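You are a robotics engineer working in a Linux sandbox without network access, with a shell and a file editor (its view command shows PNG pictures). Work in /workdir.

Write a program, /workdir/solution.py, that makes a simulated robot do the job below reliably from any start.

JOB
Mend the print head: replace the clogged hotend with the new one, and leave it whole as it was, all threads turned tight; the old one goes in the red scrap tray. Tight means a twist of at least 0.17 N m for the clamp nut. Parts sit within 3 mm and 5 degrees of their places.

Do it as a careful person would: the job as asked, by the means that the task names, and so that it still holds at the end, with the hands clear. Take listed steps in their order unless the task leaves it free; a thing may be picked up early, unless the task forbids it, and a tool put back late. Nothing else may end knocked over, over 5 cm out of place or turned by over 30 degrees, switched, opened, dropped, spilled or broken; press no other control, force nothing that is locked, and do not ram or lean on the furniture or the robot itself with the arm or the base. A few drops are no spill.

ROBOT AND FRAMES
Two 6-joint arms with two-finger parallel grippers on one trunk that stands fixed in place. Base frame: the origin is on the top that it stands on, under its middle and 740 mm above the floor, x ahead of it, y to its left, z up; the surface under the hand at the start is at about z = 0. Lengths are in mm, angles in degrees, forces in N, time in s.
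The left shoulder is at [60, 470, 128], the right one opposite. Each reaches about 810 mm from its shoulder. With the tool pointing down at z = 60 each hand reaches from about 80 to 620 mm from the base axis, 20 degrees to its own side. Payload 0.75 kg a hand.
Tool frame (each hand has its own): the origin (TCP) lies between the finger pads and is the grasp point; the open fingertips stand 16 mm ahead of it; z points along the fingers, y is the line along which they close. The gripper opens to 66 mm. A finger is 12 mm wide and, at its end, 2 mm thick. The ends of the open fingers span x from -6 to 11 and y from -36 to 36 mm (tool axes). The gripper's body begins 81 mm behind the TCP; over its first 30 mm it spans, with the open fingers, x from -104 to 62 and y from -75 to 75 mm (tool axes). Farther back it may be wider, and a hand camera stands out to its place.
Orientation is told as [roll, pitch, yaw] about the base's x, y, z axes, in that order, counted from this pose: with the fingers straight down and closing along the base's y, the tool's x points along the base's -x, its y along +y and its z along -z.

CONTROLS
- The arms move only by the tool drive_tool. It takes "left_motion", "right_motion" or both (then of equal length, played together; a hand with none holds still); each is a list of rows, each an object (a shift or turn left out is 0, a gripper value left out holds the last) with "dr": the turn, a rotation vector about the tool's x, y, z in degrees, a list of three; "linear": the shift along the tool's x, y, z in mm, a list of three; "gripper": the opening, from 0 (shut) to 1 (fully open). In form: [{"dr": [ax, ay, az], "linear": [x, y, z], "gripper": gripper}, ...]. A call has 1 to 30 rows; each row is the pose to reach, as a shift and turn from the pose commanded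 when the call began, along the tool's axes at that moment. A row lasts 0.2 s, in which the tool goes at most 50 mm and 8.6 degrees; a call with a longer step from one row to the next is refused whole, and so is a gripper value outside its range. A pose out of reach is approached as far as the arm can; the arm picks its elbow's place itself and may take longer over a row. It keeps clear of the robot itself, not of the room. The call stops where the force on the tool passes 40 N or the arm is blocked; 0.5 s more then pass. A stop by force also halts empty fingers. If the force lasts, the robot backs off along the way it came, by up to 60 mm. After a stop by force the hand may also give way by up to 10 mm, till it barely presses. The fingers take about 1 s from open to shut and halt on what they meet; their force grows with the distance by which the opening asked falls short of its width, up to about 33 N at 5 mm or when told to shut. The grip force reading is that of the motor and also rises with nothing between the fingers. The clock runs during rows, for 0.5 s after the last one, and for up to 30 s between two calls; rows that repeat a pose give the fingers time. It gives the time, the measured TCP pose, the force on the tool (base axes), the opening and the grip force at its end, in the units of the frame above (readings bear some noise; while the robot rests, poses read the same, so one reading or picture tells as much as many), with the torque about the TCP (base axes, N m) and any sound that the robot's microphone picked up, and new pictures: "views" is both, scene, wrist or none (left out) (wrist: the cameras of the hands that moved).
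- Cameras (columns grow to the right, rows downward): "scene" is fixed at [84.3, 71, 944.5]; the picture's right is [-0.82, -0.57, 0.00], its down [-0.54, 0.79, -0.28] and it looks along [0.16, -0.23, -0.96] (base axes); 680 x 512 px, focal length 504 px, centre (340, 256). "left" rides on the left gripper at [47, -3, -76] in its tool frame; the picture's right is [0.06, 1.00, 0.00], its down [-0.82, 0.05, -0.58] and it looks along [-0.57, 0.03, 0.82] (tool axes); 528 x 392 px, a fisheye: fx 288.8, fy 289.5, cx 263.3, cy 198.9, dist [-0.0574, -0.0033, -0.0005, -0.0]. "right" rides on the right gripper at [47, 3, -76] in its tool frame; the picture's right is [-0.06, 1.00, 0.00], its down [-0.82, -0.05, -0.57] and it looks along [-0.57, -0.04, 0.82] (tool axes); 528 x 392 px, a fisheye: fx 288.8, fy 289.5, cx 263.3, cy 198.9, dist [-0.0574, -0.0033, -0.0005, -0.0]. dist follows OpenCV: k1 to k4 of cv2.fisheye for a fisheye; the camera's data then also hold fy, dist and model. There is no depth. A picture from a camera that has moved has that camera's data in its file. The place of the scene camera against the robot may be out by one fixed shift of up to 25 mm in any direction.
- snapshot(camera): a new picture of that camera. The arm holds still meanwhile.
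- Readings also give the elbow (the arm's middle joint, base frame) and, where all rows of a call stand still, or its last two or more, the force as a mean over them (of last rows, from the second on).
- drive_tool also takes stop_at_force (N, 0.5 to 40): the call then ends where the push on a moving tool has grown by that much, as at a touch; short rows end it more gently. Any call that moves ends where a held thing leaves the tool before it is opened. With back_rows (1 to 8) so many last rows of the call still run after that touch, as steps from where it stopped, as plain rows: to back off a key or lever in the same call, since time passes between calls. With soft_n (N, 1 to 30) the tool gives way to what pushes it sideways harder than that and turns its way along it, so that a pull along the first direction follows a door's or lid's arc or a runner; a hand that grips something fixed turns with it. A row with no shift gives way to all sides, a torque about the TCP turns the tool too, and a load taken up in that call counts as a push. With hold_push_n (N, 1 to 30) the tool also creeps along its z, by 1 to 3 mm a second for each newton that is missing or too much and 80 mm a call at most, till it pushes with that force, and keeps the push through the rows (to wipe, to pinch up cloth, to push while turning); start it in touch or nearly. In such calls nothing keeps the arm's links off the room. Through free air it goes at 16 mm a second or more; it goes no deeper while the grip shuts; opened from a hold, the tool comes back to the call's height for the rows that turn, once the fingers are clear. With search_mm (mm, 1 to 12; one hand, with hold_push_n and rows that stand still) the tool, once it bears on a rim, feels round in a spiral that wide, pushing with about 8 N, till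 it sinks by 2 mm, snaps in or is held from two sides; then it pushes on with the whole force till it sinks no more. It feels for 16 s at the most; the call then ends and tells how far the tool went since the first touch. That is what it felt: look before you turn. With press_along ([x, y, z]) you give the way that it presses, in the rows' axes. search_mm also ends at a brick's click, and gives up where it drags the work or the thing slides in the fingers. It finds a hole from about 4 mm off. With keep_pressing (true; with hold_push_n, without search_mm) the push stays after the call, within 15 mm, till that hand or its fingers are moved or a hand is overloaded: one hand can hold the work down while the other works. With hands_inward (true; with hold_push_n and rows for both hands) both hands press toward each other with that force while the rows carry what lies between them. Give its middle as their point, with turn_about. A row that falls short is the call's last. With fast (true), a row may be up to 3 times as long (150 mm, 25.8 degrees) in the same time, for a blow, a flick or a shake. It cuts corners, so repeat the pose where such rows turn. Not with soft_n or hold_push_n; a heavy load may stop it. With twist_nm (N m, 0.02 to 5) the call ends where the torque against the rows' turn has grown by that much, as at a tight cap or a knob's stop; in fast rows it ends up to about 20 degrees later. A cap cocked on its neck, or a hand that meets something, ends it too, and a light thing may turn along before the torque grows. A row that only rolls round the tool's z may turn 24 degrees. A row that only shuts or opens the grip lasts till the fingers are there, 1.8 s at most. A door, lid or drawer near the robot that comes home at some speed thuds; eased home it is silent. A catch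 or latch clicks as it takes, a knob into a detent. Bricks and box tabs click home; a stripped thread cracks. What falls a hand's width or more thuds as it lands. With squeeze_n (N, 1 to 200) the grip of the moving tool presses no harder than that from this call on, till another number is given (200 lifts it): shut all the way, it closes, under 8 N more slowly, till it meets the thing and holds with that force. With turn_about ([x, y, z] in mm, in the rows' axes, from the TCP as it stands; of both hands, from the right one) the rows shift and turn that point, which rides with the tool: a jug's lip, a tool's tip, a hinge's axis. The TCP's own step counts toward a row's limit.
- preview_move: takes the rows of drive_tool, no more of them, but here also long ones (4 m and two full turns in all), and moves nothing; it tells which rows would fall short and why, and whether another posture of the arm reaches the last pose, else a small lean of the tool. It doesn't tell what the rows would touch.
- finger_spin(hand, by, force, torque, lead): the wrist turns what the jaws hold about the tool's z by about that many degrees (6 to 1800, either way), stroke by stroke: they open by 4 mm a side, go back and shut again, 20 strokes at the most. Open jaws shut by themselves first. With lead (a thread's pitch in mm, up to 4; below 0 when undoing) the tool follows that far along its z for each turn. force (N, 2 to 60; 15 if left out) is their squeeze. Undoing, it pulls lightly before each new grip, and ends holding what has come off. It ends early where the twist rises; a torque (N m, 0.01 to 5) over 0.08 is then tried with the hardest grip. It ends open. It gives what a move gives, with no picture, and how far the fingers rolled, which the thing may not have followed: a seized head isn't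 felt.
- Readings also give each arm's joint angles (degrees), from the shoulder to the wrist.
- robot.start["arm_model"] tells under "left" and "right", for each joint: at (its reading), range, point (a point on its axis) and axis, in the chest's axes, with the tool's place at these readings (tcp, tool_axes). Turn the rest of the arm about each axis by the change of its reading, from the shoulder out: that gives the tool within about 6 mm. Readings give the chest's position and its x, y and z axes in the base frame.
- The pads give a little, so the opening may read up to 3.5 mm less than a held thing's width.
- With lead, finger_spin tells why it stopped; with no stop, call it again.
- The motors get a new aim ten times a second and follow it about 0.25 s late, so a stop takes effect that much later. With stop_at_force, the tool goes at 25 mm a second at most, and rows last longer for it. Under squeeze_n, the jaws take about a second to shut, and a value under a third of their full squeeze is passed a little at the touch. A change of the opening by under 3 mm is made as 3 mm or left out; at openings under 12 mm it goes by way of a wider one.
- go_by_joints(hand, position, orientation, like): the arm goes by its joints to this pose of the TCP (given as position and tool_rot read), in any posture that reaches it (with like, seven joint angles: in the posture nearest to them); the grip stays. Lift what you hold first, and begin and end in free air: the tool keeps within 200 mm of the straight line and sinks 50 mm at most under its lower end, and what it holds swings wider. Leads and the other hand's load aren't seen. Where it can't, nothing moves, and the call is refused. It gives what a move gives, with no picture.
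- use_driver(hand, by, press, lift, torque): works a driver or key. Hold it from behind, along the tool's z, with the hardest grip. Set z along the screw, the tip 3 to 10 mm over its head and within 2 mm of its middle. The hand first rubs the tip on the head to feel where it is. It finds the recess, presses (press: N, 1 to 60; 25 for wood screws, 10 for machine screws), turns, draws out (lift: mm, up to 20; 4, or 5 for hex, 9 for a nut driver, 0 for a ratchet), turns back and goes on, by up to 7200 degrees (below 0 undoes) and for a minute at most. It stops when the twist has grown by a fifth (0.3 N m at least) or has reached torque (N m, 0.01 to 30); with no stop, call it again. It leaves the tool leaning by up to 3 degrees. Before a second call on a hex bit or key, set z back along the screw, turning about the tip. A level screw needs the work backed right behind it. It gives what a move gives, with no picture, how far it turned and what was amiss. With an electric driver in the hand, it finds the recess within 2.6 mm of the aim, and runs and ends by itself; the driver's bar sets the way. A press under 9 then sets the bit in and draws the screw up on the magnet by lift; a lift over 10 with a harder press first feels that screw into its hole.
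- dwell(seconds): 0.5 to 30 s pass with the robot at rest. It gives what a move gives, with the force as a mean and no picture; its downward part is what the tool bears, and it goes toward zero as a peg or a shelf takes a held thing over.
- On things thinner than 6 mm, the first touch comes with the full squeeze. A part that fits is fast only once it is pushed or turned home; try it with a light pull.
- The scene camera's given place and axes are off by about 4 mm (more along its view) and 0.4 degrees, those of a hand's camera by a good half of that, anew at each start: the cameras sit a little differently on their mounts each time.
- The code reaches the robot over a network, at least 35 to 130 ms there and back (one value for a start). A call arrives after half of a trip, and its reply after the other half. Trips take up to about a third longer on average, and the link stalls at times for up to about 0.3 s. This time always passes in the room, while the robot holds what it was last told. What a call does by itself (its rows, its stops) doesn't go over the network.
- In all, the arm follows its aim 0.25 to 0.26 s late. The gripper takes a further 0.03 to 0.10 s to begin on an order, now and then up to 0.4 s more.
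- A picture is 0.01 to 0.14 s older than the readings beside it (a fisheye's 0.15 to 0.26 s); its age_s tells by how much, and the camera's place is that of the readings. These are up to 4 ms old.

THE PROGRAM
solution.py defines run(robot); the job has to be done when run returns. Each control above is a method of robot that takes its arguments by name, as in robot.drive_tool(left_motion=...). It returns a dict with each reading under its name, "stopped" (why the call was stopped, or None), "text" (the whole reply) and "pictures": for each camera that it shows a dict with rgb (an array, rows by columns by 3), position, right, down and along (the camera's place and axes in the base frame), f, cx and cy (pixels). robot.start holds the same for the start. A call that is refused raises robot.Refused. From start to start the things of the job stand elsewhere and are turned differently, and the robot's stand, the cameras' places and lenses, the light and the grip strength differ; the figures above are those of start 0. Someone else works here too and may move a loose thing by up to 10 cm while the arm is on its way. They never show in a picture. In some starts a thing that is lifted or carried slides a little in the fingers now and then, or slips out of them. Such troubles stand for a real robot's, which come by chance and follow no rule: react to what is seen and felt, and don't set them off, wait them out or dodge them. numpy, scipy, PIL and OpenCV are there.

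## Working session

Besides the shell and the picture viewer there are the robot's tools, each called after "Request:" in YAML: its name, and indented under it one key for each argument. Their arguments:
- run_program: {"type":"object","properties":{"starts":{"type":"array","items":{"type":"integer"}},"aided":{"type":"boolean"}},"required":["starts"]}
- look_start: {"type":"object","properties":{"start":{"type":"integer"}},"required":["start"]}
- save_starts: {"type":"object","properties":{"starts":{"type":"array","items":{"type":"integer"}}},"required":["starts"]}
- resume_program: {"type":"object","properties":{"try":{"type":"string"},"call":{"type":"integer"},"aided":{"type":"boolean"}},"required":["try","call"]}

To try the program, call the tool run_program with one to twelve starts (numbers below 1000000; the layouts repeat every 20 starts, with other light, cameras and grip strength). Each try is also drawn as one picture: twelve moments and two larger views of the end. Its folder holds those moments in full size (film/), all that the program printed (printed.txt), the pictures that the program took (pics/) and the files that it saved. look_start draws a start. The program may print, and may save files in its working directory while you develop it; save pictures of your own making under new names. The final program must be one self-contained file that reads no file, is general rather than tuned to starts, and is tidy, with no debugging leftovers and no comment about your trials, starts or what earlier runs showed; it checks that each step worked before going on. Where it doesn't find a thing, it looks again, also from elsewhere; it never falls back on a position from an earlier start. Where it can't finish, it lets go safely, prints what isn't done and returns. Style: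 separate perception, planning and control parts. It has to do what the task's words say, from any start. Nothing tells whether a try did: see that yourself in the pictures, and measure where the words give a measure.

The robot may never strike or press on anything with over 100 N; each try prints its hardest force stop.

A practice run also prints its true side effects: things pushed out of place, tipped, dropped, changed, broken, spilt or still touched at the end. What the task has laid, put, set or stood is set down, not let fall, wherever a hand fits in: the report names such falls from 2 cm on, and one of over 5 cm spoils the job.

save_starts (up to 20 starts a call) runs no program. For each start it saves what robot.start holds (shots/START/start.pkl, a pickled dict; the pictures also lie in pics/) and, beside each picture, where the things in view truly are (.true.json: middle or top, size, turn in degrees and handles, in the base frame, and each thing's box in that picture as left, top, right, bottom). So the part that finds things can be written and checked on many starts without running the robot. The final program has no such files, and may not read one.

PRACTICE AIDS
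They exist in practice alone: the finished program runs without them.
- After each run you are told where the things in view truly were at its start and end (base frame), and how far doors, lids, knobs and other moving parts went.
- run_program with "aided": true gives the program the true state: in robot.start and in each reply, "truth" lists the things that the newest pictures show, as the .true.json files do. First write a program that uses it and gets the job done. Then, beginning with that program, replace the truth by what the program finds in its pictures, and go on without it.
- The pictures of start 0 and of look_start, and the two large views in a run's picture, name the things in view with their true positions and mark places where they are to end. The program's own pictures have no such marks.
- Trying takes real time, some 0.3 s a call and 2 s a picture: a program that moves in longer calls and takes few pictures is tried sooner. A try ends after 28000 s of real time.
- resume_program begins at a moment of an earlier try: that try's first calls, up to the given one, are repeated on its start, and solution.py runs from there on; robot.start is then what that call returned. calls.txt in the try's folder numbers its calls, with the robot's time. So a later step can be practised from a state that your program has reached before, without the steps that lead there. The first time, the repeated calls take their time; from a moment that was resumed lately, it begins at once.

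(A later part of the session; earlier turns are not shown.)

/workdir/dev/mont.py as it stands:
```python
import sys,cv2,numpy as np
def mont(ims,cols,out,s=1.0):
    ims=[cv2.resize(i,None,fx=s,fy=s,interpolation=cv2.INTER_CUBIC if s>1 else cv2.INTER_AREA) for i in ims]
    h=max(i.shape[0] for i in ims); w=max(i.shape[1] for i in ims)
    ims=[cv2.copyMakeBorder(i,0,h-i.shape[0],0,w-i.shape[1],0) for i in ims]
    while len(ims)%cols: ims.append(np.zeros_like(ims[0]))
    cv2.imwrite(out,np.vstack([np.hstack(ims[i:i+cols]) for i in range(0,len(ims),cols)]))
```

```bash
cd /workdir && cat src/f_planning.py
```

```text
# =============================================================================
# Planning: reach, room, routes and grips
# =============================================================================

JOINTS = [0, 1, 3, 4, 5, 6]


class Setback(Exception):
    """A step went wrong; it may be tried again."""


class Chain:
    """An arm's kinematics, in the base frame."""

    def __init__(self, start, side):
        model = start["arm_model"][side]
        chest = shift(*start["chest position"])
        chest[:3, :3] = np.array(start["chest axes"]).T
        self.zero = np.array(model["at"])[JOINTS]
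        self.limits = np.array(model["range"])[JOINTS]
        self.points = carry(chest, model["point"])[JOINTS]
        self.axes = unit(np.array(model["axis"])[JOINTS] @ chest[:3, :3].T)
        tool = shift(*model["tcp"])
        tool[:3, :3] = Rotation.from_matrix(np.array(model["tool_axes"]).T).as_matrix()
        self.tool = chest @ tool

    def solve(self, joints):
        """The tool's pose, its rates per degree of each joint, and a point on each joint."""
        link, points, axes = np.eye(4), [], []
        for point, axis, angle in zip(self.points, self.axes, joints - self.zero):
            points.append(carry(link, point))
            axes.append(link[:3, :3] @ axis)
            link = link @ shift(*point) @ turn(*(axis * angle)) @ shift(*-point)
        tool, points, axes = link @ self.tool, np.array(points), np.array(axes)
        return tool, np.vstack([np.radians(np.cross(axes, tool[:3, 3] - points)).T, axes.T]), points

    def pose(self, joints):
        return self.solve(joints)[0]

    def joints(self, pose, near):
        """The joint angles for a pose, nearest to the given ones; None where there are none."""
        joints = np.array(near, float)
        for _ in range(25):
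            tool, rates, _ = self.solve(joints)
            miss = difference(pose, tool)
            if np.abs(miss).max() < 1e-3:
                return joints
            step = np.linalg.solve(rates.T @ rates + 1e-4 * np.eye(6), rates.T @ miss)
            joints += step * min(1.0, 25 / np.abs(step).max())
        return None


class ArmModel:
    """Where an arm truly is in the work frame.

    Each joint's reading is off by a slowly changing angle, and the kit may be nudged on the table.
    A Kalman filter keeps track of both, from the hand's pictures of the kit.
    """

    def __init__(self, start, side):
        self.chain = Chain(start, side)
        self.surveyed = np.eye(4)
        self.errors = np.zeros(9)
        self.spread = np.diag(np.square([1.5, 1, 1, 2, 2, 2, 20, 20, 2]))
        self.corrected_at = self.chain.zero

    @property
    def frame(self):
        """The work frame in the base frame."""
        return shift(*self.errors[6:8]) @ self.surveyed @ turn(z=self.errors[8])

    def place_kit(self, frame):
        """Begin anew from a rough pose of the kit."""
        self.surveyed, self.errors[6:] = frame, 0
        self.spread[6:], self.spread[:, 6:] = 0, 0
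        self.spread[6:, 6:] = np.diag(np.square([20, 20, 2]))

    def pose(self, joints):
        return inverse(self.frame) @ self.chain.pose(joints + self.errors[:6])

    def correct(self, joints, fit):
        """Take in a fit of the kit about the tool."""
        seen = inverse(fit.pose) @ self.pose(joints)
        axes = np.kron(np.eye(2), (self.frame @ seen)[:3, :3])
        noise = axes @ fit.spread @ axes.T + 0.05 ** 2 * np.eye(6)
        travel = np.abs(joints - self.corrected_at) @ [1, 1, 1, 0.5, 0.5, 0.1]
        drift = np.array([1, 1, 1, 3, 3, 3]) * (1e-3 + 5e-4 * travel)
        nudge = np.array([1, 1, 0.1]) * (0.1 + max(0.0, norm(fit.state[:3]) - 1.5 - 0.05 * travel) ** 2)
        spread, before = self.spread + np.diag(np.r_[drift, nudge]), self.errors
        for _ in range(3):
            tool, rates, _ = self.chain.solve(joints + self.errors[:6])
            lever = np.radians(np.cross([0, 0, 1], tool[:3, 3] - self.frame[:3, 3]))
            rates = np.c_[rates, -np.eye(6)[:, :2], -np.r_[lever, 0, 0, 1]]
            gain = spread @ rates.T @ np.linalg.inv(rates @ spread @ rates.T + noise)
            self.errors = before + gain @ (difference(self.frame @ seen, tool) + rates @ (self.errors - before))
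        self.spread, self.corrected_at = spread - gain @ rates @ spread, joints

    def joints(self, pose, near=None):
        """The joint readings at which the tool truly has this pose; None where there are none."""
        goal = self.frame @ pose
        if near is None:
            bearing = heading(goal[:3, 3] - self.chain.points[0]) * self.chain.axes[0, 2]
            near = np.array([bearing, 15.0, 90.0, 0.0, 75.0, 0.0])
            tool, rates, _ = self.chain.solve(near)
            near[5] = difference(goal, tool)[5] * np.sign(rates[5, 5])
        joints = self.chain.joints(goal, near + self.errors[:6])
        return None if joints is None else wrap(joints - self.errors[:6])

    def is_easy(self, joints):
        """Whether these joint angles keep off their limits, and the forearm off the camera's pole."""
        if joints is None:
            return False
        margin = np.array([6, 6, 20, 6, 6, 8])
        elbow, _, wrist = self.chain.solve(joints + self.errors[:6])[2][2:5]
        inside = (joints > self.chain.limits[:, 0] + margin) & (joints < self.chain.limits[:, 1] - margin)
        return inside.all() and norm(np.linspace(elbow, wrist, 20)[:, :2]).min() > 85

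    def reaches(self, pose):
        return self.is_easy(self.joints(pose))

    def line(self, start, goal, step):
        """Joint angles that take the TCP straight from these joint angles to the goal; None if it cannot."""
        begin = self.pose(start)
        distance, angle = gap(begin, goal)
        end = self.joints(goal, start if angle < 30 else None)
        if end is None:
            return None
        count = int(max(distance / step, np.abs(end - start).max() / 7.5)) + 1
        path = []
        for share in np.arange(1, count + 1) / count:
            between = start + share * (end - start)
            pose = self.pose(between)
            pose[:3, 3] = begin[:3, 3] + share * (goal[:3, 3] - begin[:3, 3])
            path.append(self.joints(pose, between))
        return None if any(joints is None for joints in path) else path


def hand_points(opening):
    return np.vstack([fingers(opening).skin, GRIPPER_BODY.skin])


def clearance(points, things, enough=30.0):
    """The least distance from the points to the things; below zero where one is inside."""
    least = enough
    for shape, pose in things:
        local = carry(inverse(pose), points)
        local = local[local[:, 2] < shape.corners[:, 2].max() + least]
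        for solid in shape.solids:
            near = local[norm(local - solid.middle) < solid.radius + max(least, 0)]
            if len(near):
                least = min(least, (near @ solid.normals.T - solid.offsets).max(1).min())
    return least


def obstacles(model, bench, *but):
    fixed = [(FIXTURES, np.eye(4)), (BEHIND_BOARD, np.eye(4)), (CAMERA_POLE, inverse(model.frame))]
    return fixed + bench.things(KIT, *but)


def plan_route(model, bench, joints, goal, points):
    """Poses that lead to the goal: straight up, across at the lowest clear level, straight down.

    points are those of the hand and its load, in the tool's frame.
    """
    start = model.pose(joints)
    things = obstacles(model, bench) + [(GROUND, np.eye(4))]
    detours = [[], [shift(x=-start[0, 3]) @ start, shift(x=-goal[0, 3]) @ goal]]
    for margin, detour, rise in product((11.0, 3.0), detours, (0, 6, 12, 18, 24, 32, 40, 50, 65, 85, 125)):
        level = min(start[2, 3], goal[2, 3]) + rise
        corners = [at_level(pose, max(pose[2, 3], level)) for pose in (start, *detour, goal)]
        path = [model.joints(corners[0], joints)]
        for corner in corners[1:]:
            if path[-1] is not None:
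                path += model.line(path[-1], corner, 12) or [None]
        if path[-1] is None or not all(map(model.is_easy, path[3:-2])):
            continue
        if clearance(np.vstack([carry(model.pose(step), points) for step in path]), things, margin) >= margin:
            return corners + [goal]
    raise Setback("there is no clear way for the hand")


@dataclass
class Move:
    """One hand takes a part from pose to target; an interim target is only a parking spot."""

    side: str
    part: Part
    pose: np.ndarray
    grip: np.ndarray
    target: np.ndarray
    interim: bool = False


def width_in(part, grip):
    return np.ptp(carry(inverse(grip), part.shape.corners)[:, 1])


def opening_for(part, grip):
    return min(66, round(width_in(part, grip)) + 11)


def viewpoint(tool):
    """Where the hand's camera sees well what this tool pose would grip."""
    return shift(z=42) @ tool @ shift(x=15)


def room_for_hand(model, bench, part, pose, grip):
    """How far the open hand keeps from other things in this grip; below zero where it cannot grip so."""
    tool = pose @ grip
    points = carry(tool, hand_points(opening_for(part, grip)))
    sunk = min(0.0, clearance(carry(pose, part.shape.corners), [(GROUND, np.eye(4))]))
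    if clearance(points, [(GROUND, np.eye(4))]) - sunk < 0.3:
        return -1.0
    room = clearance(points, obstacles(model, bench, part))
    return room if room < 0 or model.reaches(tool) and model.reaches(shift(z=15) @ viewpoint(tool)) else -1.0


def slant(tool):
    return tilt_of(tool @ FINGERS_DOWN)


def plan_move(models, bench, part, choice, targets, spare=0.0):
    """The easiest way for one of the arms to take the part to one of the targets; None if there is none.

    The targets are all turned alike; spare is the room that the hand needs there.
    """
    options = []
    for grip in choice:
        there = slant(targets[0] @ grip)
        for twin in part.twins if there < 48 else []:
            pose = bench.poses[part] @ twin
            here, askew = slant(pose @ grip), abs(90 - angle_between((pose @ grip)[:3, 1], (0, 0, 1)))
            if here < 48 and askew < 27:
                cost = here ** 2 + there ** 2 + gap(grip, choice[0])[1] ** 2 * (choice is part.grips)
                options.append((cost + 3 * askew ** 2 + gap(pose, targets[0])[1], pose, grip))
    options.sort(key=lambda option: option[0])
    rooms = {}
    for least, side, index in product((4.0, 0.0), models, range(len(options))):
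        _, pose, grip = options[index]
        if (side, index) not in rooms:
            rooms[side, index] = room_for_hand(models[side], bench, part, pose, grip)
        for target in targets if rooms[side, index] >= least else []:
            if room_for_hand(models[side], bench, part, target, grip) >= spare:
                return Move(side, part, pose, grip, target)
    return None


def free_spots(model, bench, part, stance, near):
    """Poses on the bare board that this arm reaches, the nearest first."""
    places = sorted(product(range(-40, 111, 10), range(-260, 261, 10)), key=lambda place: norm(np.subtract(place, near)))
    things = obstacles(model, bench, part)
    poses = (laid(part, stance, x, y) for x, y in places if abs(y) > 60)
    spots = (pose for pose in poses if clearance(carry(pose, part.shape.skin) * (1, 1, 0) + (0, 0, 12), things) > 16
             and model.reaches(viewpoint(shift(*pose[:3, 3]) @ part.grips[0])))
    return list(islice(spots, 80))


def plan_fitting(models, bench, part):
    """How the right hand takes the part straight to its seat."""
    return plan_move({"right": models["right"]}, bench, part, part.grips, [part.seat])


def suits_seat(model, bench, part, grip):
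    """Whether the part can be fitted in this grip; the nut has to sit on the wrist's axis."""
    if part is NUT:
        return slant(grip) < 4.5 and norm(carry(inverse(grip), (0, 0, 4))[:2]) < 2.2
    return room_for_hand(model, bench, part, part.seat, grip) > -0.5


def plan_parking(models, bench, part, choice):
    """How a hand stands the part on a free spot, upright or as nearly so as one grip allows."""
    for stance in (np.eye(4), turn(y=90), turn(y=-90))[:3 if tilt_of(bench.poses[part]) > 100 else 1]:
        spots = free_spots(models["right"], bench, part, stance, (0, 80 if bench.poses[part][1, 3] > 45 else -80))
        move = spots and plan_move(models, bench, part, choice, spots, spare=10.0)
        if move:
            return replace(move, interim=True)
    return None


def plan_unmounting(models, bench, part):
    return plan_parking({"right": models["right"]}, bench, part, part.grips)


def plan_relaying(models, bench, part):
    return plan_parking(models, bench, part, part.loose_grips)


def plan_removal(models, bench, part):
    return plan_unmounting(models, bench, part) or plan_relaying(models, bench, part)


def tray_spot(bench):
    """The old hotend's pose in the middle of the scrap tray."""
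    x, y, z = bench.poses[TRAY][:3, 3]
    return shift(x, y, z + TRAY_FLOOR + 11)


def plan_scrapping(models, bench, part):
    return plan_move(models, bench, part, part.grips, [tray_spot(bench)])


def tasks_left(bench):
    """What is still to do, in order, as (action, part)."""
    unfitted = [NEW, CLAMP, NUT, SHROUD]
    while unfitted and bench.whereabouts(unfitted[0]) == "head" and bench.is_home(unfitted[0]):
        unfitted.pop(0)
    in_the_way = [part for part in unfitted[1:] or unfitted if bench.whereabouts(part) == "head"]
    scrap = [] if bench.whereabouts(OLD) == "tray" else [("scrap", OLD)]
    return [("take off", part) for part in reversed(in_the_way)] + scrap + [("fit", part) for part in unfitted]
```

```bash
cd /workdir && cat src/g_control.py
```

```text
# =============================================================================
# Control: one soft arm
# =============================================================================

PLAY = np.array([0.1, 0.18, 0.3, 0.15, 0.2, 0.05])       # degrees by which friction holds each joint back
PLAY_BY_REACH = np.array([0, 1.25e-3, 0, 0, 0, 0])       # and more for each mm that the arm reaches out
STIFFNESS = np.array([1.1, 5.0, 4.0, 0.65, 1.6, 0.12])   # N m for each degree that a joint trails
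WRIST_FRICTION = 0.04                                    # N m that the wrist reads when it turns freely
FINGERTIPS = (3.0, 0.0, 13.0)


class Arm:
    """Moves one hand to true poses in the work frame.

    Each joint trails its command by a sag, which is learnt on the way (lag), and by its friction,
    which turns with the direction of travel (PLAY). Both are added to the commands.
    """

    def __init__(self, robot, side):
        self.robot, self.side = robot, side
        self.model = ArmModel(robot.start, side)
        self.chain = self.model.chain
        self.sounds = []
        self._read(robot.start)
        self.command, self.lag = self.joints.copy(), np.zeros(6)

    def _read(self, reply):
        self.reply = reply  #DEV
        told = shift(*reply[self.side + "_position"])
        told[:3, :3] = Rotation.from_euler("xyz", reply[self.side + "_tool_rot"], degrees=True).as_matrix()
        coarse = np.array(reply[self.side + "_joint angles"])[JOINTS]
        fine = self.chain.joints(told @ FINGERS_DOWN, coarse)
        self.joints = coarse if fine is None else fine
        self.opening = reply[self.side + "_gripper_width"]
        self.force = np.array(reply[self.side + "_contact_force"])
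        self.torque = np.array(reply[self.side + "_wrist_torque"])
        if reply.get("heard"):
            self.sounds.append(reply["heard"])

    @property
    def pose(self):
        return self.model.pose(self.joints)

    def height_over(self, pose):
        return carry(self.pose, FINGERTIPS)[2] - carry(pose, FINGERTIPS)[2]

    def drive(self, commands, opening=None, free=True, **options):
        """Play joint commands as rows, or till a twist stops them; free says that the hand should touch nothing."""
        rows = [self.command]
        for command in commands:
            distance, angle = gap(self.chain.pose(rows[-1]), self.chain.pose(command))
            count = int(max(distance / 45, angle / (23 if options.get("fast") else 8.2))) + 1
            rows += list(np.linspace(rows[-1], command, count + 1)[1:])
        size = 7 if options.get("fast") else 20
        for first in range(1, len(rows), size):
            batch = rows[first:first + size]
            origin = inverse(self.chain.pose(self.command))
            steps = [to_vector(origin @ self.chain.pose(command)).tolist() for command in batch]
            motion = [{"linear": step[:3], "dr": step[3:]} for step in steps]
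            if opening is not None:
                motion[0]["gripper"] = float(np.clip(opening / 66, 0, 1))
            reply = self.robot.drive_tool(**{self.side + "_motion": motion}, **options)
            self._read(reply)
            trace("drive", side=self.side, cmd=batch[-1], q=self.joints, pose=self.pose, reply=reply)  #DEV
            if reply.get("heard") or reply["stopped"]: dbg("!!", reply["time"], reply.get("heard"), reply["stopped"])  #DEV
            if reply["stopped"]:
                self.command = self.joints.copy()
                if "twist_nm" in options and norm(self.force) < 30:
                    return
                raise Setback(f"the {self.side} arm was stopped: {reply['stopped']}")
            self.command = batch[-1]
            if free and self.force[2] > 10:
                self.relax()
                raise Setback(f"the {self.side} hand met something")

    def follow(self, path, free=True):
        """Drive through these joint angles, and learn the lag from where the joints end."""
        play = PLAY + PLAY_BY_REACH * norm(self.chain.pose(self.joints)[:2, 3] - self.chain.points[0, :2])
        before, drag, commands = self.joints, 0.0, []
        for joints, change in zip(path, np.diff([before, *path], axis=0)):
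            slowness = np.clip(1.4 - 0.6 * np.abs(change), 0, 1)
            drag = np.where(change == 0, drag, play * slowness * np.clip(change / 0.03, -1, 1))
            commands.append(joints + self.lag + drag)
        self.drive(commands, free=free)
        if free or abs(self.force[2]) < 3:
            lead = self.command - self.joints
            self.lag = self.lag + np.where(np.abs(self.joints - before) > 0.12, 0.5 * (path[-1] - self.joints), 0)
            self.lag = np.clip(self.lag, lead - 1.2 * play, lead + 1.2 * play) if free else self.lag

    def _joints_for(self, pose):
        joints = self.model.joints(pose, self.joints)
        if joints is None:
            raise Setback(f"a pose is out of the {self.side} arm's reach")
        return joints

    def go(self, *poses, step=30.0, free=True):
        """Move straight from pose to pose, by step mm a row."""
        path = [self.joints]
        for pose in poses:
            line = self.model.line(path[-1], pose, step)
            if line is None:
                raise Setback(f"a pose is out of the {self.side} arm's reach")
            path += line + line[-1:]
        self.follow(path[1:], free)

    def _nudge(self, pose, point, across, height, angle, free=True):
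        """One short step that brings the point toward its place in the pose, with as few joints as will do."""
        change, main = self._joints_for(pose) - self.joints, [0, 1, 4]
        if gap(pose, self.pose)[1] < angle and np.abs(change[2:4]).max() < angle:
            rates = np.array([carry(self.model.pose(self.joints + 0.1 * axis), point) - carry(self.pose, point)
                              for axis in np.eye(6)[main]]) / 0.1
            fine = np.linalg.solve(rates.T, carry(pose, point) - carry(self.pose, point))
            change = np.zeros(6)
            change[main] = np.where(np.abs(fine) * norm(rates) > 0.6 * np.array([across, height, across]), fine, 0)
        else:
            change[np.abs(change) < [0.05, 0.08, 0.15, 0.15, 0.15, 0.2]] = 0
        self.follow([self.joints + (0.8 if free else 1.0) * change], free)

    def settle(self, pose, point=FINGERTIPS, across=0.4, height=0.7, angle=0.8, tries=10):
        """Nudge the joints till this point of the tool is where the pose has it."""
        for _ in range(tries):
            miss = difference(pose @ shift(*point), self.pose @ shift(*point))
            if norm(miss[:2]) < across and abs(miss[2]) < height and norm(miss[3:]) < angle:
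                break
            self._nudge(pose, point, across, height, angle)
        dbg("   settle", _, difference(pose @ shift(*point), self.pose @ shift(*point)))  #DEV

    def lower(self, pose, beyond, point=FINGERTIPS):
        """Go straight down toward the pose, and at most so far beyond it, till something bears the hand."""
        aim, unloaded = self.height_over(pose), max(self.force[2], 0.0)
        while aim > -beyond and self.height_over(pose) - aim < 5 and self.force[2] < unloaded + 4.5:
            aim = max(min(aim - 1.5, self.height_over(pose) - 2.5), -beyond)
            self._nudge(shift(z=aim) @ pose, point, across=0.6, height=0.0, angle=1.5, free=False)
            dbg("   lower", aim, difference(self.pose @ shift(*point), pose @ shift(*point)), self.force)  #DEV
        return self.height_over(pose)

    def push(self, pose, force, point=FINGERTIPS):
        """Keep over this pose, at the present height, and bear down with this force; below zero it pulls up."""
        joints = self._joints_for(shift(z=self.height_over(pose)) @ pose)
        tool, rates, _ = self.chain.solve(joints)
        load = np.array([0.0, 0.0, -force])
        torques = (np.degrees(rates[:3].T @ load) + rates[3:].T @ np.cross(tool[:3, :3] @ point, load)) / 1000
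        command = joints + self.lag + torques / STIFFNESS
        self.drive([(self.command + command) / 2, command], free=False)
        dbg("   push", force, difference(self.pose @ shift(*point), pose @ shift(*point)), self.force)  #DEV

    def relax(self):
        """Stop bearing on anything, without moving."""
        self.drive([self.joints + self.lag] * 2, free=False)

    def set_fingers(self, opening):
        self.drive([self.command] * 2, opening, free=False)

    def roll(self, wrist, rise=0.0, step=22.0, **options):
        """Turn the wrist alone to this angle, by step degrees a row, while the hand rises."""
        end = self.chain.joints(shift(z=rise) @ self.chain.pose(self.command), self.command)
        end[5] = wrist
        count = int(abs(wrist - self.command[5]) / step) + 1
        self.drive([*np.linspace(self.command, end, count + 1)[1:], end], free=False, fast=step > 8, **options)

    def twist(self, wrist, torque):
        """Turn the wrist on in short steps, at most to this angle, till it meets this torque; give the most it met."""
        readings = [0.0]
        while self.command[5] < wrist and np.mean(readings[-2:]) < torque:
            self.roll(self.command[5] + 2, step=8)
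            readings.append(self.torque[2] - WRIST_FRICTION)
        dbg("   twist", self.command[5], self.joints[5], np.array(readings), self.force)  #DEV
        return np.convolve(readings, [0.5, 0.5]).max()


class Hand(Arm):
    """An arm with its camera and what it holds."""

    def __init__(self, robot, side, bench):
        super().__init__(robot, side)
        self.bench, self.outward = bench, 1 if side == "left" else -1
        picture = self._picture()
        self.balance = colour_balance(picture["rgb"])
        self.mount = inverse(self.chain.pose(self.joints)) @ View(picture).told
        self.calibrated = self.resting = self.pressing = False
        self.held = self.grip = None

    @property
    def load_pose(self):
        return self.pose @ inverse(self.grip)

    def _picture(self):
        reply = self.robot.snapshot(camera=self.side)
        self.shot = reply  #DEV
        return reply["pictures"][self.side]

    def travel(self, goal):
        """Go to the goal over whatever stands in the way."""
        points = hand_points(round(self.opening))
        if self.held:
            points = np.vstack([points, carry(inverse(self.grip), self.held.shape.skin)])
        self.go(*plan_route(self.model, self.bench, self.joints, goal, points))
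        self.resting = False

    def rest(self):
        """Go up, and aside to where the arm hides nothing."""
        if not self.resting:
            shoulder = self.chain.points[0]
            goal = inverse(self.model.frame) @ shift(shoulder[0] + 200, shoulder[1], 230) @ FINGERS_DOWN
            self.go(at_level(self.pose, max(self.pose[2, 3], 105)), goal, step=45)
            self.resting = True

    def arrive(self):
        """Come from the rest to the kit, and learn from the pictures how camera and hand truly stand."""
        self.travel(shift(-10, 45 * self.outward, 130) @ FINGERS_DOWN)
        self.look()
        for x, y in () if self.calibrated else ((30, 95), (60, 150), (20, 240)):
            self.go(shift(x, y * self.outward, 105) @ FINGERS_DOWN)
            views = {}
            for opening in (44, 66):
                self.set_fingers(opening)
                picture = self._picture()
                self.balance = colour_balance(picture["rgb"])
                views[self.opening] = View(picture, self.balance)
            mount = fit_mount(views, self.mount)
            if mount is not None:
                self.mount, self.calibrated = mount, True
                break
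        self.set_fingers(66)
        for y, z in ((20, 110), (70, 150), (0, 150)):
            self.go(shift(-10, y * self.outward, z) @ FINGERS_DOWN)
            if self.look().sees_kit and self.calibrated:
                return
        raise Setback(f"the {self.side} camera does not make out the kit and its fingers")

    def look(self):
        """A view from the hand; where it shows the print head, the hand's pose is set right by it."""
        view = View(self._picture(), self.balance)
        view.pose = self.pose @ self.mount
        view.mask_out(fingers(round(self.opening)), self.pose)
        others = self.bench.things(KIT)
        if self.held:
            others.append((self.held.shape, self.load_pose))
        fit = share_in_view(view, CARRIAGE, np.eye(4)) > 0.2 and fit_kit(view, self.pose, others)
        view.sees_kit = bool(fit)
        if fit:
            self.model.correct(self.joints, fit)
            view.pose = self.pose @ self.mount
            dbg("  look", self.side, len(PICS), "t", self.reply["time"], fit.merit, fit.support, fit.state)  #DEV
        else: dbg("  look", self.side, len(PICS), "t", self.reply["time"], "no kit")  #DEV
        keep_view(self, view)  #DEV
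        return view

    def look_at_load(self):
        """Look, and see how the held part sits in the fingers."""
        view = self.look()
        self.check_hold()
        guess, pivot = self.load_pose, self.pose @ shift(*FINGERTIPS)
        roll, spin = 8 if self.held in (OLD, NEW) else 0.7, 10 if self.held is NUT else 0.7
        fit, slid = (fit_near(view, self.held, guess, slack, self.bench.things(), pivot)
                     for slack in ((2, 0.3, 2, roll, 5, spin), (5, 1, 5, 10, 15, 12)))
        if slid and (not fit or slid.merit > 1.12 * fit.merit):
            dbg("  SLID", fit and fit.merit, slid.merit, slid.state)  #DEV
            fit = slid
        if not fit:
            raise Setback(f"the {self.held.name} is not made out between the fingers")
        self.grip = inverse(fit.pose) @ self.pose
        dbg("  load", fit.merit, fit.support, fit.state)  #DEV
        keep_fit(self.held, fit)  #DEV
        return view

    def close_on(self, part, pose):
        """Grip the part, which has this pose."""
        grip = inverse(pose) @ self.pose
        self.set_fingers(0 if part is NUT else width_in(part, grip) - 9)
        dbg("  closed", part.name, self.opening, width_in(part, grip))  #DEV
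        if abs(self.opening + 1 - width_in(part, grip)) > 4:
            self.set_fingers(opening_for(part, grip))
            raise Setback(f"the fingers missed the {part.name}")
        self.held, self.grip, self.gripped = part, grip, self.opening
        del self.bench.poses[part]

    def check_hold(self):
        if self.held and self.opening < self.gripped - 4:
            part, self.held = self.held, None
            raise Setback(f"the {part.name} slipped out of the fingers")

    def lift(self, height):
        """Raise the held part straight up, and see how it is held."""
        start = self.pose
        for rise in np.arange(6, height, 8):
            self.go(shift(z=rise) @ start, step=4, free=False)
            dbg("   lift", rise, difference(self.pose, start), self.force)  #DEV
            if self.force[2] < -12:
                raise Setback(f"the {self.held.name} does not come free")
        self.go(shift(z=height) @ start, step=8)
        self.look_at_load()

    def let_go(self):
        self.relax()
        self.set_fingers(opening_for(self.held, self.grip))
        self.bench.poses[self.held], self.held = self.load_pose, None

    def withdraw(self):
        """Draw the open fingers back from what they held, to where the camera sees it."""
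        back = self.pose @ shift(z=-18)
        self.go(back, step=10)
        self.travel(viewpoint(back @ shift(z=18)))
```

```bash
cd /workdir && cat src/h_job.py; cat dev/build.sh dev/debug.py dev/brief.sh dev/last.sh
```

```text
# =============================================================================
# Control: finding, taking and putting things
# =============================================================================


class Handling:
    """Both hands at the bench."""

    def __init__(self, robot):
        self.robot, self.bench = robot, Bench()
        self.right, self.left = Hand(robot, "right", self.bench), Hand(robot, "left", self.bench)
        self.hands = {"right": self.right, "left": self.left}
        self.models = {side: hand.model for side, hand in self.hands.items()}
        self.move = None

    def survey(self):
        """With the hands out of the way, find the kit and the loose things in the scene camera's picture."""
        self.left.rest()
        self.right.rest()
        picture = self.robot.snapshot(camera="scene")["pictures"]["scene"]
        view = View(picture, colour_balance(picture["rgb"]))
        kit = search(view, self.bench.kit_as_built(), [])
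        if not kit:
            raise Setback("the repair kit is not in the scene camera's picture")
        for model in self.models.values():
            model.place_kit(shift(*kit.pose[:2, 3]) @ turn(z=heading(kit.pose[:3, 0])))
        view.pose = inverse(kit.pose) @ view.pose
        keep_scene(picture, view)  #DEV
        for part in (TRAY, NEW, SHROUD, CLAMP, NUT, OLD):
            if part is TRAY or self.bench.whereabouts(part) in (None, "bench"):
                self.spot(view, part)

    def spot(self, view, part, slack=(4, 4, 3, 5, 5, 6)):
        """Look for the part where it was and else in the whole view; tell whether it was seen."""
        others, guess = self.bench.things(part), self.bench.poses.get(part)
        fit = guess is not None and fit_near(view, part, guess, (8, 8, 3, 0.5, 0.5, 6) if part is TRAY else slack, others)
        if not fit or fit.merit < 0.3:
            fit = best([fit, search(view, part, others)])
        if fit:
            self.bench.poses[part] = fit.pose if guess is None else nearest_twin(part, fit.pose, guess)
            dbg("  spot", part.name, fit.merit, fit.support, to_vector(self.bench.poses[part]))  #DEV
            keep_fit(part, fit)  #DEV
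        else: dbg("  NOT SPOTTED", part.name)  #DEV
        return bool(fit)

    def confirm(self, hand, part):
        """See from the hand how the part lies; forget its place if it is not there."""
        expected = self.bench.whereabouts(part)
        if not self.spot(hand.look(), part):
            del self.bench.poses[part]
        if self.bench.whereabouts(part) != expected:
            raise Setback(f"the {part.name} is not where it was expected")

    def use(self, side):
        """Make the other hand give way, and bring this one to the kit."""
        hand, other = (self.right, self.left) if side == "right" else (self.left, self.right)
        if not other.pressing:
            other.rest()
        if hand.resting:
            hand.arrive()
        return hand

    def find(self, part):
        """Where the part's place is not known, look for it with each hand's camera from all over the bench."""
        for side, x, y in product(self.hands, (0, -120, 80), (0, 150, 280)):
            goal = shift(x, y * self.hands[side].outward, 150) @ FINGERS_DOWN
            if part not in self.bench.poses and self.models[side].reaches(goal):
                hand = self.use(side)
                with suppress(Setback):
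                    hand.travel(goal)
                self.spot(hand.look(), part)
        if part not in self.bench.poses:
            raise Setback(f"the {part.name} is nowhere to be seen")

    def reach(self, part, plan):
        """Bring open fingers round the part, planning the move anew from each closer look; give the hand."""
        move = plan(self.models, self.bench, part)
        for _ in range(5):
            if not move:
                raise Setback(f"no hand can get at the {part.name}")
            hand = self.use(move.side)
            dbg("reach", part.name, move.side, to_vector(move.pose @ move.grip @ FINGERS_DOWN), "to", to_vector(move.target @ move.grip @ FINGERS_DOWN))  #DEV
            hand.set_fingers(66)
            hand.travel(viewpoint(move.pose @ move.grip))
            self.confirm(hand, part)
            earlier, move = move, plan(self.models, self.bench, part)
            if move and move.side == earlier.side and gap(move.pose, earlier.pose)[0] < 20:
                break
        else:
            raise Setback(f"the {part.name} does not stay where it is seen")
        hand.set_fingers(opening_for(part, move.grip))
        hand.travel(move.pose @ move.grip @ shift(z=-26))
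        self.spot(hand.look(), part, (1.5, 1.5, 1.5, 2, 2, 2))
        pose = nearest_twin(part, self.bench.poses[part], move.pose)
        if gap(pose, move.pose)[0] > 8:
            raise Setback(f"the {part.name} has moved")
        hand.settle(pose @ move.grip @ shift(z=-24), across=1.2, height=3, angle=1.5)
        hand.go(pose @ move.grip @ shift(z=-1), step=8)
        hand.settle(pose @ move.grip, across=0.6, height=1.0, tries=6)
        self.move = replace(move, pose=pose)
        return hand

    def grasp(self, part, plan):
        hand = self.reach(part, plan)
        hand.close_on(part, self.move.pose)
        return hand

    def set_down(self, hand, target):
        """Set what the hand holds down on the target below it, let go, and see where it lies."""
        hand.go(shift(z=6) @ target @ hand.grip, step=10)
        hand.settle(shift(z=5) @ target @ hand.grip, across=2, height=1.5, tries=4)
        hand.lower(target @ hand.grip, beyond=12)
        self.release(hand)

    def release(self, hand):
        hand.check_hold()
        part = hand.held
        hand.let_go()
        hand.withdraw()
        self.confirm(hand, part)

    def park(self, hand, first):
        """Stand what the hand holds on the first spot, or on the next one that is seen to be free."""
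        part, stance = hand.held, turn(*turn_of(first))
        taken = []
        for spot in [first] + free_spots(self.right.model, self.bench, part, stance, first[:2, 3]):
            if any(gap(spot, other)[0] < 45 for other in taken):
                continue
            if room_for_hand(hand.model, self.bench, part, shift(z=1.5) @ spot, hand.grip) < 8:
                continue
            hand.travel(shift(z=35) @ spot @ hand.grip @ shift(x=25))
            view = hand.look_at_load()
            if is_bare(view, part, spot, self.bench.things(KIT) + [(part.shape, hand.load_pose)]):
                hand.travel(shift(z=25) @ spot @ hand.grip)
                return self.set_down(hand, spot)
            dbg("  spot taken", spot[:3, 3])  #DEV
            taken.append(spot)
        raise Setback(f"there is no free spot for the {part.name}")

    def clear_hands(self):
        """Put down whatever the hands still hold, and take them out of the way."""
        for hand in self.hands.values():
            with suppress(Setback):
                hand.check_hold()
                if hand.held and not is_mounted(hand.held, hand.load_pose):
                    self.park(hand, self.move.pose if self.move.target is hand.held.seat else self.move.target)
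            with suppress(Setback):
                hand.check_hold()
                if hand.held:
                    hand.lower(hand.pose, beyond=hand.pose[2, 3])
            with suppress(Setback):
                if hand.held:
                    hand.let_go()
                hand.rest()


# =============================================================================
# Control: the repair
# =============================================================================

WRIST_STROKE = 165.0                                # degrees to either side
STROKE_RISE = THREAD_PITCH * WRIST_STROKE / 180
NUT_PAD = (0.0, 0.0, 12.0)
TIGHT, TIGHT_AIM = 0.20, 0.27                       # N m; the job asks for 0.17 at least
MOST_SETBACKS, MOST_TASKS = 15, 40


class Repair(Handling):
    """Does the tasks that are left one by one; after a setback it surveys the bench anew."""

    def carry_out(self):
        actions = {"take off": self.take_off, "scrap": self.scrap, "fit": self.fit}
        setbacks, surveyed = 0, False
        for _ in range(MOST_TASKS):
            try:
                if not surveyed or not tasks_left(self.bench):
                    self.survey()
                    surveyed = True
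                for part in (TRAY, NEW, SHROUD, CLAMP, NUT, OLD):
                    self.find(part)
                if not tasks_left(self.bench):
                    break
                action, part = tasks_left(self.bench)[0]
                save_state(self, _); dbg("== TASK", action, part.name)  #DEV
                actions[action](part)
            except Setback as setback:
                print(f"Setback: {setback}.")
                dbg("SETBACK", setback)  #DEV
                setbacks, surveyed = setbacks + 1, False
                self.clear_hands()
                if setbacks >= MOST_SETBACKS:
                    break
        self.clear_hands()

    def take_off(self, part):
        mounted = is_mounted(part, self.bench.poses[part])
        self.bench.fastened.discard(part)
        if mounted and part is SHROUD:
            self.pull_shroud()
        elif mounted and part is NUT:
            self.unscrew_nut()
        else:
            self.grasp(part, plan_removal)
        hand = self.hands[self.move.side]
        hand.lift(max(part.entry + 8, 15))
        self.park(hand, self.move.target)

    def pull_shroud(self):
        """Pull the shroud off its pegs, while the shut left fingers press on the motor from the side."""
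        left, right, tip = self.use("left"), self.right, (3.7, 0, 16)
        press = shift(*MOTOR_TOP) @ turn(z=45) @ turn(y=48) @ turn(z=-45) @ FINGERS_DOWN @ inverse(shift(*tip))
        aside, near = shift(20, 60, 70) @ press, shift(8, 8, 30) @ press
        left.go(aside)
        left.set_fingers(0)
        try:
            left.pressing = True
            left.go(near)
            left.look()
            left.go(shift(z=12) @ press, step=10)
            left.look()
            left.settle(shift(z=9) @ press, tip, across=1, height=1.5, tries=5)
            if abs(left.lower(press, 8, tip)) > 5:
                raise Setback("the left fingers did not come down on the motor")
            for force in (9, 18, 26):
                left.push(left.pose, force, tip)
            self.grasp(SHROUD, plan_unmounting)
            start = right.pose
            for force in range(4, 35, 3):
                right.push(start, -force)
                if right.height_over(start) > SHROUD.entry - 2:
                    break
            else:
                right.relax()
                raise Setback("the fan shroud does not come off")
            right.go(shift(z=16) @ start, free=False)
        finally:
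            left.pressing = False
            left.relax()
            left.go(near, aside, step=15)
            left.rest()

    def grip_nut(self, wrist):
        """With the open fingers round the nut, wind the wrist to this angle and grip; give the nut's level."""
        hand = self.right
        hand.roll(wrist)
        self.spot(hand.look(), NUT, (0.3, 0.3, 1.5, 1, 1, 10))
        if not is_mounted(NUT, self.bench.poses[NUT]):
            raise Setback("the clamp nut is not on its stud")
        nut = at_level(NUT.seat, self.bench.poses[NUT][2, 3]) @ turn(z=heading(-hand.pose[:3, 0]))
        hand.settle(nut @ NUT.grips[0], NUT_PAD, across=0.5, tries=6)
        hand.close_on(NUT, nut)
        return nut[2, 3]

    def unscrew_nut(self):
        hand, levels = self.reach(NUT, plan_unmounting), np.zeros(0)
        for _ in range(12):
            levels = np.append(levels[-2:], self.grip_nut(WRIST_STROKE)) + STROKE_RISE
            if len(levels) == 1:
                hand.push(hand.pose, 10, NUT_PAD)
                hand.roll(WRIST_STROKE - 50, step=6)
                hand.relax()
            hand.roll(-WRIST_STROKE, STROKE_RISE)
            if np.median(levels) > THREAD_END:
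                on_stud = hand.pose
                hand.go(shift(z=4.5) @ on_stud, step=2, free=False)
                hand.look_at_load()
                dbg("nut level", hand.load_pose[2, 3], hand.height_over(on_stud), hand.force)  #DEV
                if hand.load_pose[2, 3] > THREAD_END + 1.7:
                    return
                hand.lower(on_stud, 1, NUT_PAD)
            hand.let_go()
        raise Setback("the clamp nut does not come off")

    def scrap(self, part):
        hand = self.fetch(part, plan_scrapping)
        hand.travel(shift(z=50) @ tray_spot(self.bench) @ hand.grip @ shift(x=40))
        if not self.spot(hand.look_at_load(), TRAY):
            raise Setback("the scrap tray is not where it was seen")
        hand.travel(shift(z=30) @ tray_spot(self.bench) @ hand.grip)
        self.set_down(hand, tray_spot(self.bench))

    def fetch(self, part, plan):
        """Lift the part in a grip that suits the plan; where there is none, lay the part handier first."""
        def plan_or_relay(*state):
            return plan(*state) or plan_relaying(*state)

        for _ in range(5):
            hand = self.grasp(part, plan_or_relay)
            hand.lift(25)
            if not self.move.interim:
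                return hand
            self.park(hand, self.move.target)
        raise Setback(f"the {part.name} does not come to lie handily")

    def fit(self, part):
        if part is NUT:
            return self.fit_nut()
        hand = self.fetch(part, plan_fitting)
        hand.sounds.clear()
        self.insert(part, 3.5 if part is SHROUD else 1.5)
        if part is SHROUD:
            self.press_home(part)
        self.release(hand)
        dbg("FITTED", part.name, difference(self.bench.poses[part], seat_for(part, self.bench.poses[part])))  #DEV

    def insert(self, part, depth):
        """Lower the part in the right hand toward its seat, till it is less than depth above it."""
        hand = self.right
        hand.travel(shift(z=part.entry + 6) @ seat_for(part, hand.load_pose if part is NUT else part.seat) @ hand.grip)
        for offset in ((0, 0), (0, 0), (0.8, 0), (-0.8, 0), (0, 0.8), (0, -0.8)):
            for height, across in ((4, 1.0), (2.5, 0.4)):
                if not hand.look_at_load().sees_kit:
                    raise Setback("the print head is not made out")
                if not suits_seat(hand.model, self.bench, part, hand.grip):
                    raise Setback(f"the {part.name} has slid too far in the fingers")
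                goal, middle = shift(*offset) @ seat_for(part, hand.load_pose) @ hand.grip, inverse(hand.grip)[:3, 3]
                hand.settle(shift(z=part.entry + height) @ goal, middle, across, height=1.2)
            hand.lower(goal, 4, middle)
            hand.look_at_load()
            dbg("inserted", part.name, hand.height_over(goal), difference(hand.load_pose, seat_for(part, hand.load_pose)))  #DEV
            if (hand.height_over(goal) + hand.load_pose[2, 3] - part.seat[2, 3]) / 2 < depth:
                return
            hand.lift(part.entry + 4 - hand.height_over(goal))
        raise Setback(f"the {part.name} does not go into its place")

    def press_home(self, part):
        """Press harder and harder till the part is heard to snap in."""
        hand = self.right
        for force in range(8, 38, 4):
            hand.push(seat_for(part, hand.load_pose) @ hand.grip, force, inverse(hand.grip)[:3, 3])
            if any("snap" in sound or "click" in sound for sound in hand.sounds):
                return self.bench.fastened.add(part)
        raise Setback(f"the {part.name} does not snap in")

    def fit_nut(self):
        """Start the nut on its stud, unless it is there already, and turn it down till it is tight."""
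        hand = self.right
        if is_mounted(NUT, self.bench.poses[NUT]):
            self.reach(NUT, plan_fitting)
            self.grip_nut(-WRIST_STROKE)
        else:
            self.fetch(NUT, plan_fitting)
            hand.travel(shift(z=20) @ NUT.seat @ hand.grip)
            hand.roll(-WRIST_STROKE + 3, step=8)
            self.insert(NUT, NUT.entry - 0.5)
        for _ in range(12):
            hand.push(hand.pose, 5, NUT_PAD)
            hand.roll(WRIST_STROKE, -STROKE_RISE, step=8, twist_nm=0.1)
            dbg("   stroke", hand.joints[5], hand.torque, hand.force)  #DEV
            if hand.joints[5] < WRIST_STROKE - 30:
                hand.push(hand.pose, 10, NUT_PAD)
                if hand.twist(hand.joints[5] + 30, TIGHT_AIM) > TIGHT:
                    break
            hand.let_go()
            self.grip_nut(-WRIST_STROKE)
        else:
            self.release(hand)
            return self.take_off(NUT)
        self.bench.fastened.add(NUT)
        self.release(hand)
        if not self.bench.is_home(NUT):
            self.take_off(NUT)


def run(robot):
    trace("start", start=robot.start)  #DEV
    repair = Repair(robot)
    repair.carry_out()
    left = [f"{action} the {part.name}" for action, part in tasks_left(repair.bench)]
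    print("Not done: " + ", ".join(left) + "." if left else "The print head is mended.")
#!/bin/bash
# build.sh [extra.py] : development build;  build.sh final : the tidy program
cd /workdir
if [ "$1" = final ]; then cat src/*.py | grep -v '#DEV' > solution.py
else cat src/*.py dev/debug.py $1 > solution.py; fi
python3 -m py_compile solution.py && wc -l solution.py
import pickle, time as _time
np.set_printoptions(precision=2, suppress=True, linewidth=200)
_log = None
PICS = []
def trace(kind, **data):
    global _log
    if _log is None: _log = open('trace.pkl', 'wb')
    if 'reply' in data: data['reply'] = {k: v for k, v in data['reply'].items() if k not in ('pictures', 'arm_model')}
    pickle.dump(dict(kind=kind, **data), _log); _log.flush()
def dbg(*a):
    with open('dbg.txt', 'a') as f: print(*[('%.2f' % x if isinstance(x, (float, np.floating)) else np.array(x) if isinstance(x, tuple) else x) for x in a], file=f)
def keep_view(h, view):
    PICS.append(1)
    trace('pic', tag='', side=h.side, pic=h.shot['pictures'][h.side], bal=h.balance, mount=h.mount, w=h.opening, cam=view.pose, q=h.joints,
          parts={p.name: T for p, T in h.bench.poses.items()}, held=h.held and (h.held.name, h.pose @ inverse(h.grip)), truth=h.shot.get('truth'))
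def keep_scene(pic, view):
    dbg('  scene', len(PICS)); PICS.append(1)
    trace('pic', tag='scene', side='scene', pic=pic, bal=colour_balance(pic['rgb']), mount=None, cam=view.pose, parts={'repair kit': np.eye(4)}, held=None)
def keep_fit(part, fit): trace('fit', name=part.name, pose=fit.pose, n=len(PICS) - 1)
def save_state(job, n):
    hs = {}
    for s, h in job.hands.items():
        d = {k: v for k, v in h.__dict__.items() if k not in ('robot', 'bench', 'model', 'chain', 'held', 'reply', 'shot')}
        hs[s] = (d, {k: v for k, v in h.model.__dict__.items() if k != 'chain'}, h.held and h.held.name)
    t = max(h.reply['time'] for h in job.hands.values())
    trace('state', n=n, t=t, hands=hs, poses={p.name: T for p, T in job.bench.poses.items()}); dbg('state', n, 't', t)
def load_state(robot, run, n):
    T = []
    with open(f'/workdir/runs/{run}/trace.pkl', 'rb') as f:
        try:
            while True: T.append(pickle.load(f))
        except EOFError: pass
    st = [t for t in T if t['kind'] == 'state' and t['n'] == n][-1]
    robot.start['arm_model'] = [t for t in T if t['kind'] == 'start'][0]['start']['arm_model']
    trace('start', start=robot.start)
    job = Repair(robot); P = {p.name: p for p in (KIT, TRAY, SHROUD, NUT, CLAMP, OLD, NEW)}
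    job.bench.poses = {P[k]: v for k, v in st['poses'].items()}
    for s, (d, m, held) in st['hands'].items():
        h = job.hands[s]; h.__dict__.update(d); h.model.__dict__.update(m); h.held = P.get(held)
    return job
#!/bin/bash
# brief.sh : key lines of every start of the latest run
n=$(ls /workdir/runs | tail -1 | cut -d_ -f1); n=${1:-$n}
for d in /workdir/runs/${n}_*; do echo "--- $(basename $d): $(tail -1 $d/printed.txt | cut -c1-150)"; grep -E "${G:-TASK|SETBACK|!!|NOT SPOT|FITTED|twist|nut level|inserted|taken}" $d/dbg.txt | sed -E 's/ +/ /g; s/\[ /[/g; s/ \]/]/g' | cut -c1-${W:-200}; done
#!/bin/bash
d=$(ls -d /workdir/runs/*${1:+$1} | tail -1); [[ "$1" =~ ^[0-9]+$ ]] && d=$(ls -d /workdir/runs/*_start$1 | tail -1)
cat $d/dbg.txt | sed -E 's/([^ ])  +/\1 /g; s/\[ /[/g; s/ \]/]/g' | grep -v "${X:-merits}"
```

```bash
cd /workdir && cat dev/lib.py dev/t_scene.py dev/sub.py dev/show.py; ls runs | tail -5; ls dev; ls -t dev/*.py | head -3
```

```text
import glob as _g, pickle, sys, time, json
for _f in sorted(_g.glob('/workdir/src/*.py')): exec(compile(open(_f).read(),_f,'exec'))
sys.path.insert(0,'/workdir/dev')
from mont import mont
np.set_printoptions(precision=2,suppress=True,linewidth=220)
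def trace(*a,**k): pass
def dbg(*a): pass
def load(run):
    out=[]
    with open(f'/workdir/runs/{run}/trace.pkl','rb') as f:
        try:
            while True: out.append(pickle.load(f))
        except EOFError: return out
def draw(view,things,s=3,crop=None,gamma=.7,edges=True):
    im=(255*(np.clip(view.rgb[...,::-1],0,255)/255.)**gamma).astype(np.uint8)
    im=cv2.resize(im,None,fx=s,fy=s,interpolation=cv2.INTER_CUBIC)
    for i,(sh,po) in enumerate(things if edges else []):
        e=Edges(view,sh,po,things[:i]+things[i+1:],2)
        if not len(e.index): continue
        m,v=e.pulls(np.zeros(len(e.index)),1.5); v=v/np.maximum(e.weights,1e-6)
        for p,vv in zip(e.pixels,v):
            q=((p+.5)*s-.5).round().astype(int); im[q[1]:q[1]+1+(s>3),q[0]:q[0]+1+(s>3)]=(0,255,0) if vv>.25 else (255,0,255)
    if crop is not None:
        c,h=crop; h=np.broadcast_to(h,2); c=view.pixels(np.array(c,float)); im=cv2.getRectSubPix(im,(int(2*h[0]*s)|1,int(2*h[1]*s)|1),tuple(map(float,(c*s).round())))
    return im[::-1,::-1].copy()
def plot(series,out,cols=3,size=(400,300)):
    ims=[]
    for title,curves in series:
        im=np.full((size[1],size[0],3),255,np.uint8); al=np.vstack([np.c_[x,y] for x,y in curves]); lo,hi=al.min(0),al.max(0)
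        for k,(x,y) in enumerate(curves):
            p=((np.c_[x,y]-lo)/(hi-lo+1e-9)*[size[0]-20,-(size[1]-50)]+[10,size[1]-10]).astype(np.int32); c=[(200,0,0),(0,0,200),(0,150,0),(0,0,0)][k%4]
            cv2.polylines(im,[p],False,c,1,cv2.LINE_AA); [cv2.circle(im,tuple(map(int,q)),2,c,-1) for q in p]
        cv2.putText(im,f'{title} x {lo[0]:.2f}..{hi[0]:.2f} y {lo[1]:.2f}..{hi[1]:.2f}',(5,15),0,.45,(0,0,0),1,cv2.LINE_AA); ims.append(im)
    mont(ims,cols,out)
def views(run,*tags):
    out=[]
    for t in load(run):
        if t['kind']=='pic' and (t['tag'] in tags or not tags):
            v=View(t['pic'],t['bal']); v.pose=t['cam']; v.t=t; v.key=t['tag']
            if t.get('mount') is not None: v.mask_out(fingers(t['w']),v.pose@inverse(t['mount']))
            out.append(v)
    return out
def rect(v,axes,lo,hi,level,s=10,pose=np.eye(4),gamma=.6,grid=5):
    a,b=np.meshgrid(np.arange(lo[0],hi[0],1/s),np.arange(hi[1],lo[1],-1/s)); P=np.full(a.shape+(3,),float(level)); P[...,axes[0]]=a; P[...,axes[1]]=b
    im=v.colours(v.pixels(carry(pose,P))); im=(255*(np.clip(im[...,::-1],0,255)/255.)**gamma).astype(np.uint8).copy()
    for g in range(int(np.ceil(lo[0]/grid)*grid),int(hi[0]),grid):
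        cv2.putText(im,str(g),(int((g-lo[0])*s)-10,12),0,.4,(0,255,255))
        for h in range(int(np.ceil(lo[1]/grid)*grid),int(hi[1]),grid):
            cv2.circle(im,(int((g-lo[0])*s),int((hi[1]-h)*s)),1,(0,255,255),-1); cv2.putText(im,str(h),(0,int((hi[1]-h)*s)+4),0,.4,(0,255,255))
    return im
def fit_camera(view,shape,slack=(8,8,8,4,4,4),reaches=(24,12,6,3),pose=np.eye(4)):
    f=Fit([view],shape,pose,slack,reaches=reaches,pivot=view.pose)
    view.pose=pose@inverse(f.pose)@view.pose
    return f
def moved(solids,pose):
    out=[]
    for s in solids:
        n=len(s.corners)//2; c=carry(pose,s.corners); out.append(Solid(s.material,c[:n],c[n:],smooth=not s.sharp[-1],outlined=s.outlined))
    return out
_t=open('/workdir/dev/fitlib.py').read(); exec(_t[_t.index('def bundle'):])
ORIGIN={n:o for o,ns in {(290,-55):(0,1,2,8,10,11,12,17,18),(240,-105):(3,4,7,14,15,19),(240,-55):(5,),(190,-55):(6,13,16),(240,-5):(9,)}.items() for n in ns}
PARTS={p.name:p for p in (KIT,TRAY,SHROUD,NUT,CLAMP,OLD,NEW)}
import os
def runname(r): return sorted(os.listdir('/workdir/runs'))[-1] if r=='-' else r if '_' in r else [d for d in sorted(os.listdir('/workdir/runs')) if d.endswith('_start'+r)][-1]
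def pics(run):
    T=load(runname(run)); P=[t for t in T if t['kind']=='pic']
    for t in P:
        if t.get('held'): t['parts'][t['held'][0]]=t['held'][1]
        t['before']=dict(t['parts'])
    for t in T:
        if t['kind']=='fit': P[t['n']]['parts'][t['name']]=t['pose']
    return P
def view_of(t):
    v=View(t['pic'],t['bal']); v.pose=t['cam']; v.t=t
    if t.get('mount') is not None: v.tool=v.pose@inverse(t['mount']); v.mask_out(fingers(round(t['w'])),v.tool)
    return v
def things_of(t,*but): return [(PARTS[k].shape,T) for k,T in t['parts'].items() if PARTS[k] not in but]
exec(open('/workdir/dev/lib.py').read())
for n in range(20):
    st=pickle.load(open(f'shots/{n}/start.pkl','rb')); p=st['pictures']['scene']
    t=time.time(); bal=colour_balance(p['rgb']); v=View(p,bal); f=search(v,KIT,[]); B=Bench()
    if not f: print(n,'no kit'); continue
    M={s:ArmModel(st,s) for s in ('right','left')}
    for m in M.values(): m.place_kit(shift(*ORIGIN[n]))
    v.pose=inverse(f.pose)@v.pose; s=f'{n} {bal} kit {f.merit:.2f} {f.pose[:2,3]-ORIGIN[n]} {turn_of(f.pose)}'
    g=search(v,NEW,B.things()); B.poses[NEW]=g.pose; B.poses[TRAY]=shift(-10,-190,9.3); s+=f' new {g.merit:.2f} {g.pose[:3,3].round()} {time.time()-t:.1f}s'; t=time.time()
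    for part in (SHROUD,NUT,CLAMP):
        m=plan_parking({'right':M['right']},B,part,part.grips); B.poses[part]=m.target; s+=f' {m.target[:2,3]}'
    B.poses[OLD]=tray_spot(B); s+=f' {time.time()-t:.1f}s'; t=time.time()
    m=plan_fitting(M,B,NEW) or plan_parking(M,B,NEW,NEW.loose_grips)
    s+=f' | {m.side} {to_vector(m.pose@m.grip@FINGERS_DOWN).round()} {to_vector(m.target@m.grip@FINGERS_DOWN).round()}' if m else ' NO MOVE'
    print(s.replace('  ',' ').replace('  ',' '),'%.1fs'%(time.time()-t))
def sub(f,*pairs):
    s=open('/workdir/src/'+f).read()
    for a,b in zip(pairs[::2],pairs[1::2]):
        assert s.count(a)==1,(f,s.count(a),a)
        s=s.replace(a,b)
    open('/workdir/src/'+f,'w').write(s)
def between(f,a,b,new):
    s=open('/workdir/src/'+f).read(); i=s.index(a); j=s.index(b,i) if b else len(s)
    open('/workdir/src/'+f,'w').write(s[:i]+new+s[j:])
exec(open('/workdir/dev/lib.py').read())
P=pics(sys.argv[1]); s=float(os.environ.get('S',1.5)); ims=[]
for a in sys.argv[2:]:
    t=P[int(a)]; v=view_of(t); c=os.environ.get('C'); z=os.environ.get('Z')
    crop=eval(c) if c else (carry(v.tool,(0,0,22)),int(z)) if z else None
    im=draw(v,things_of(t),s=s,crop=crop,edges=os.environ.get('E','1')=='1'); cv2.putText(im,a,(5,20),0,.7,(0,255,255),2); ims.append(im)
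mont(ims,int(os.environ.get('N',2)),'/workdir/view/a.png')
023_start4
024_start4
025_start4
026_start0
026_start6
base.py
brief.sh
build.sh
cam0.py
colours.pkl
colours.py
ctl0.py
debug.py
exp_common.py
f1.py
f2.py
f3.py
fitlib.py
hold.py
last.sh
lib.py
m2.py
mkexp.sh
model1.py
mont.py
mounts004.pkl
poses004.pkl
refine.py
refine2.py
refine3.py
show.py
sub.py
t_scene.py
tr.py
dev/refine3.py
dev/refine2.py
dev/refine.py
```

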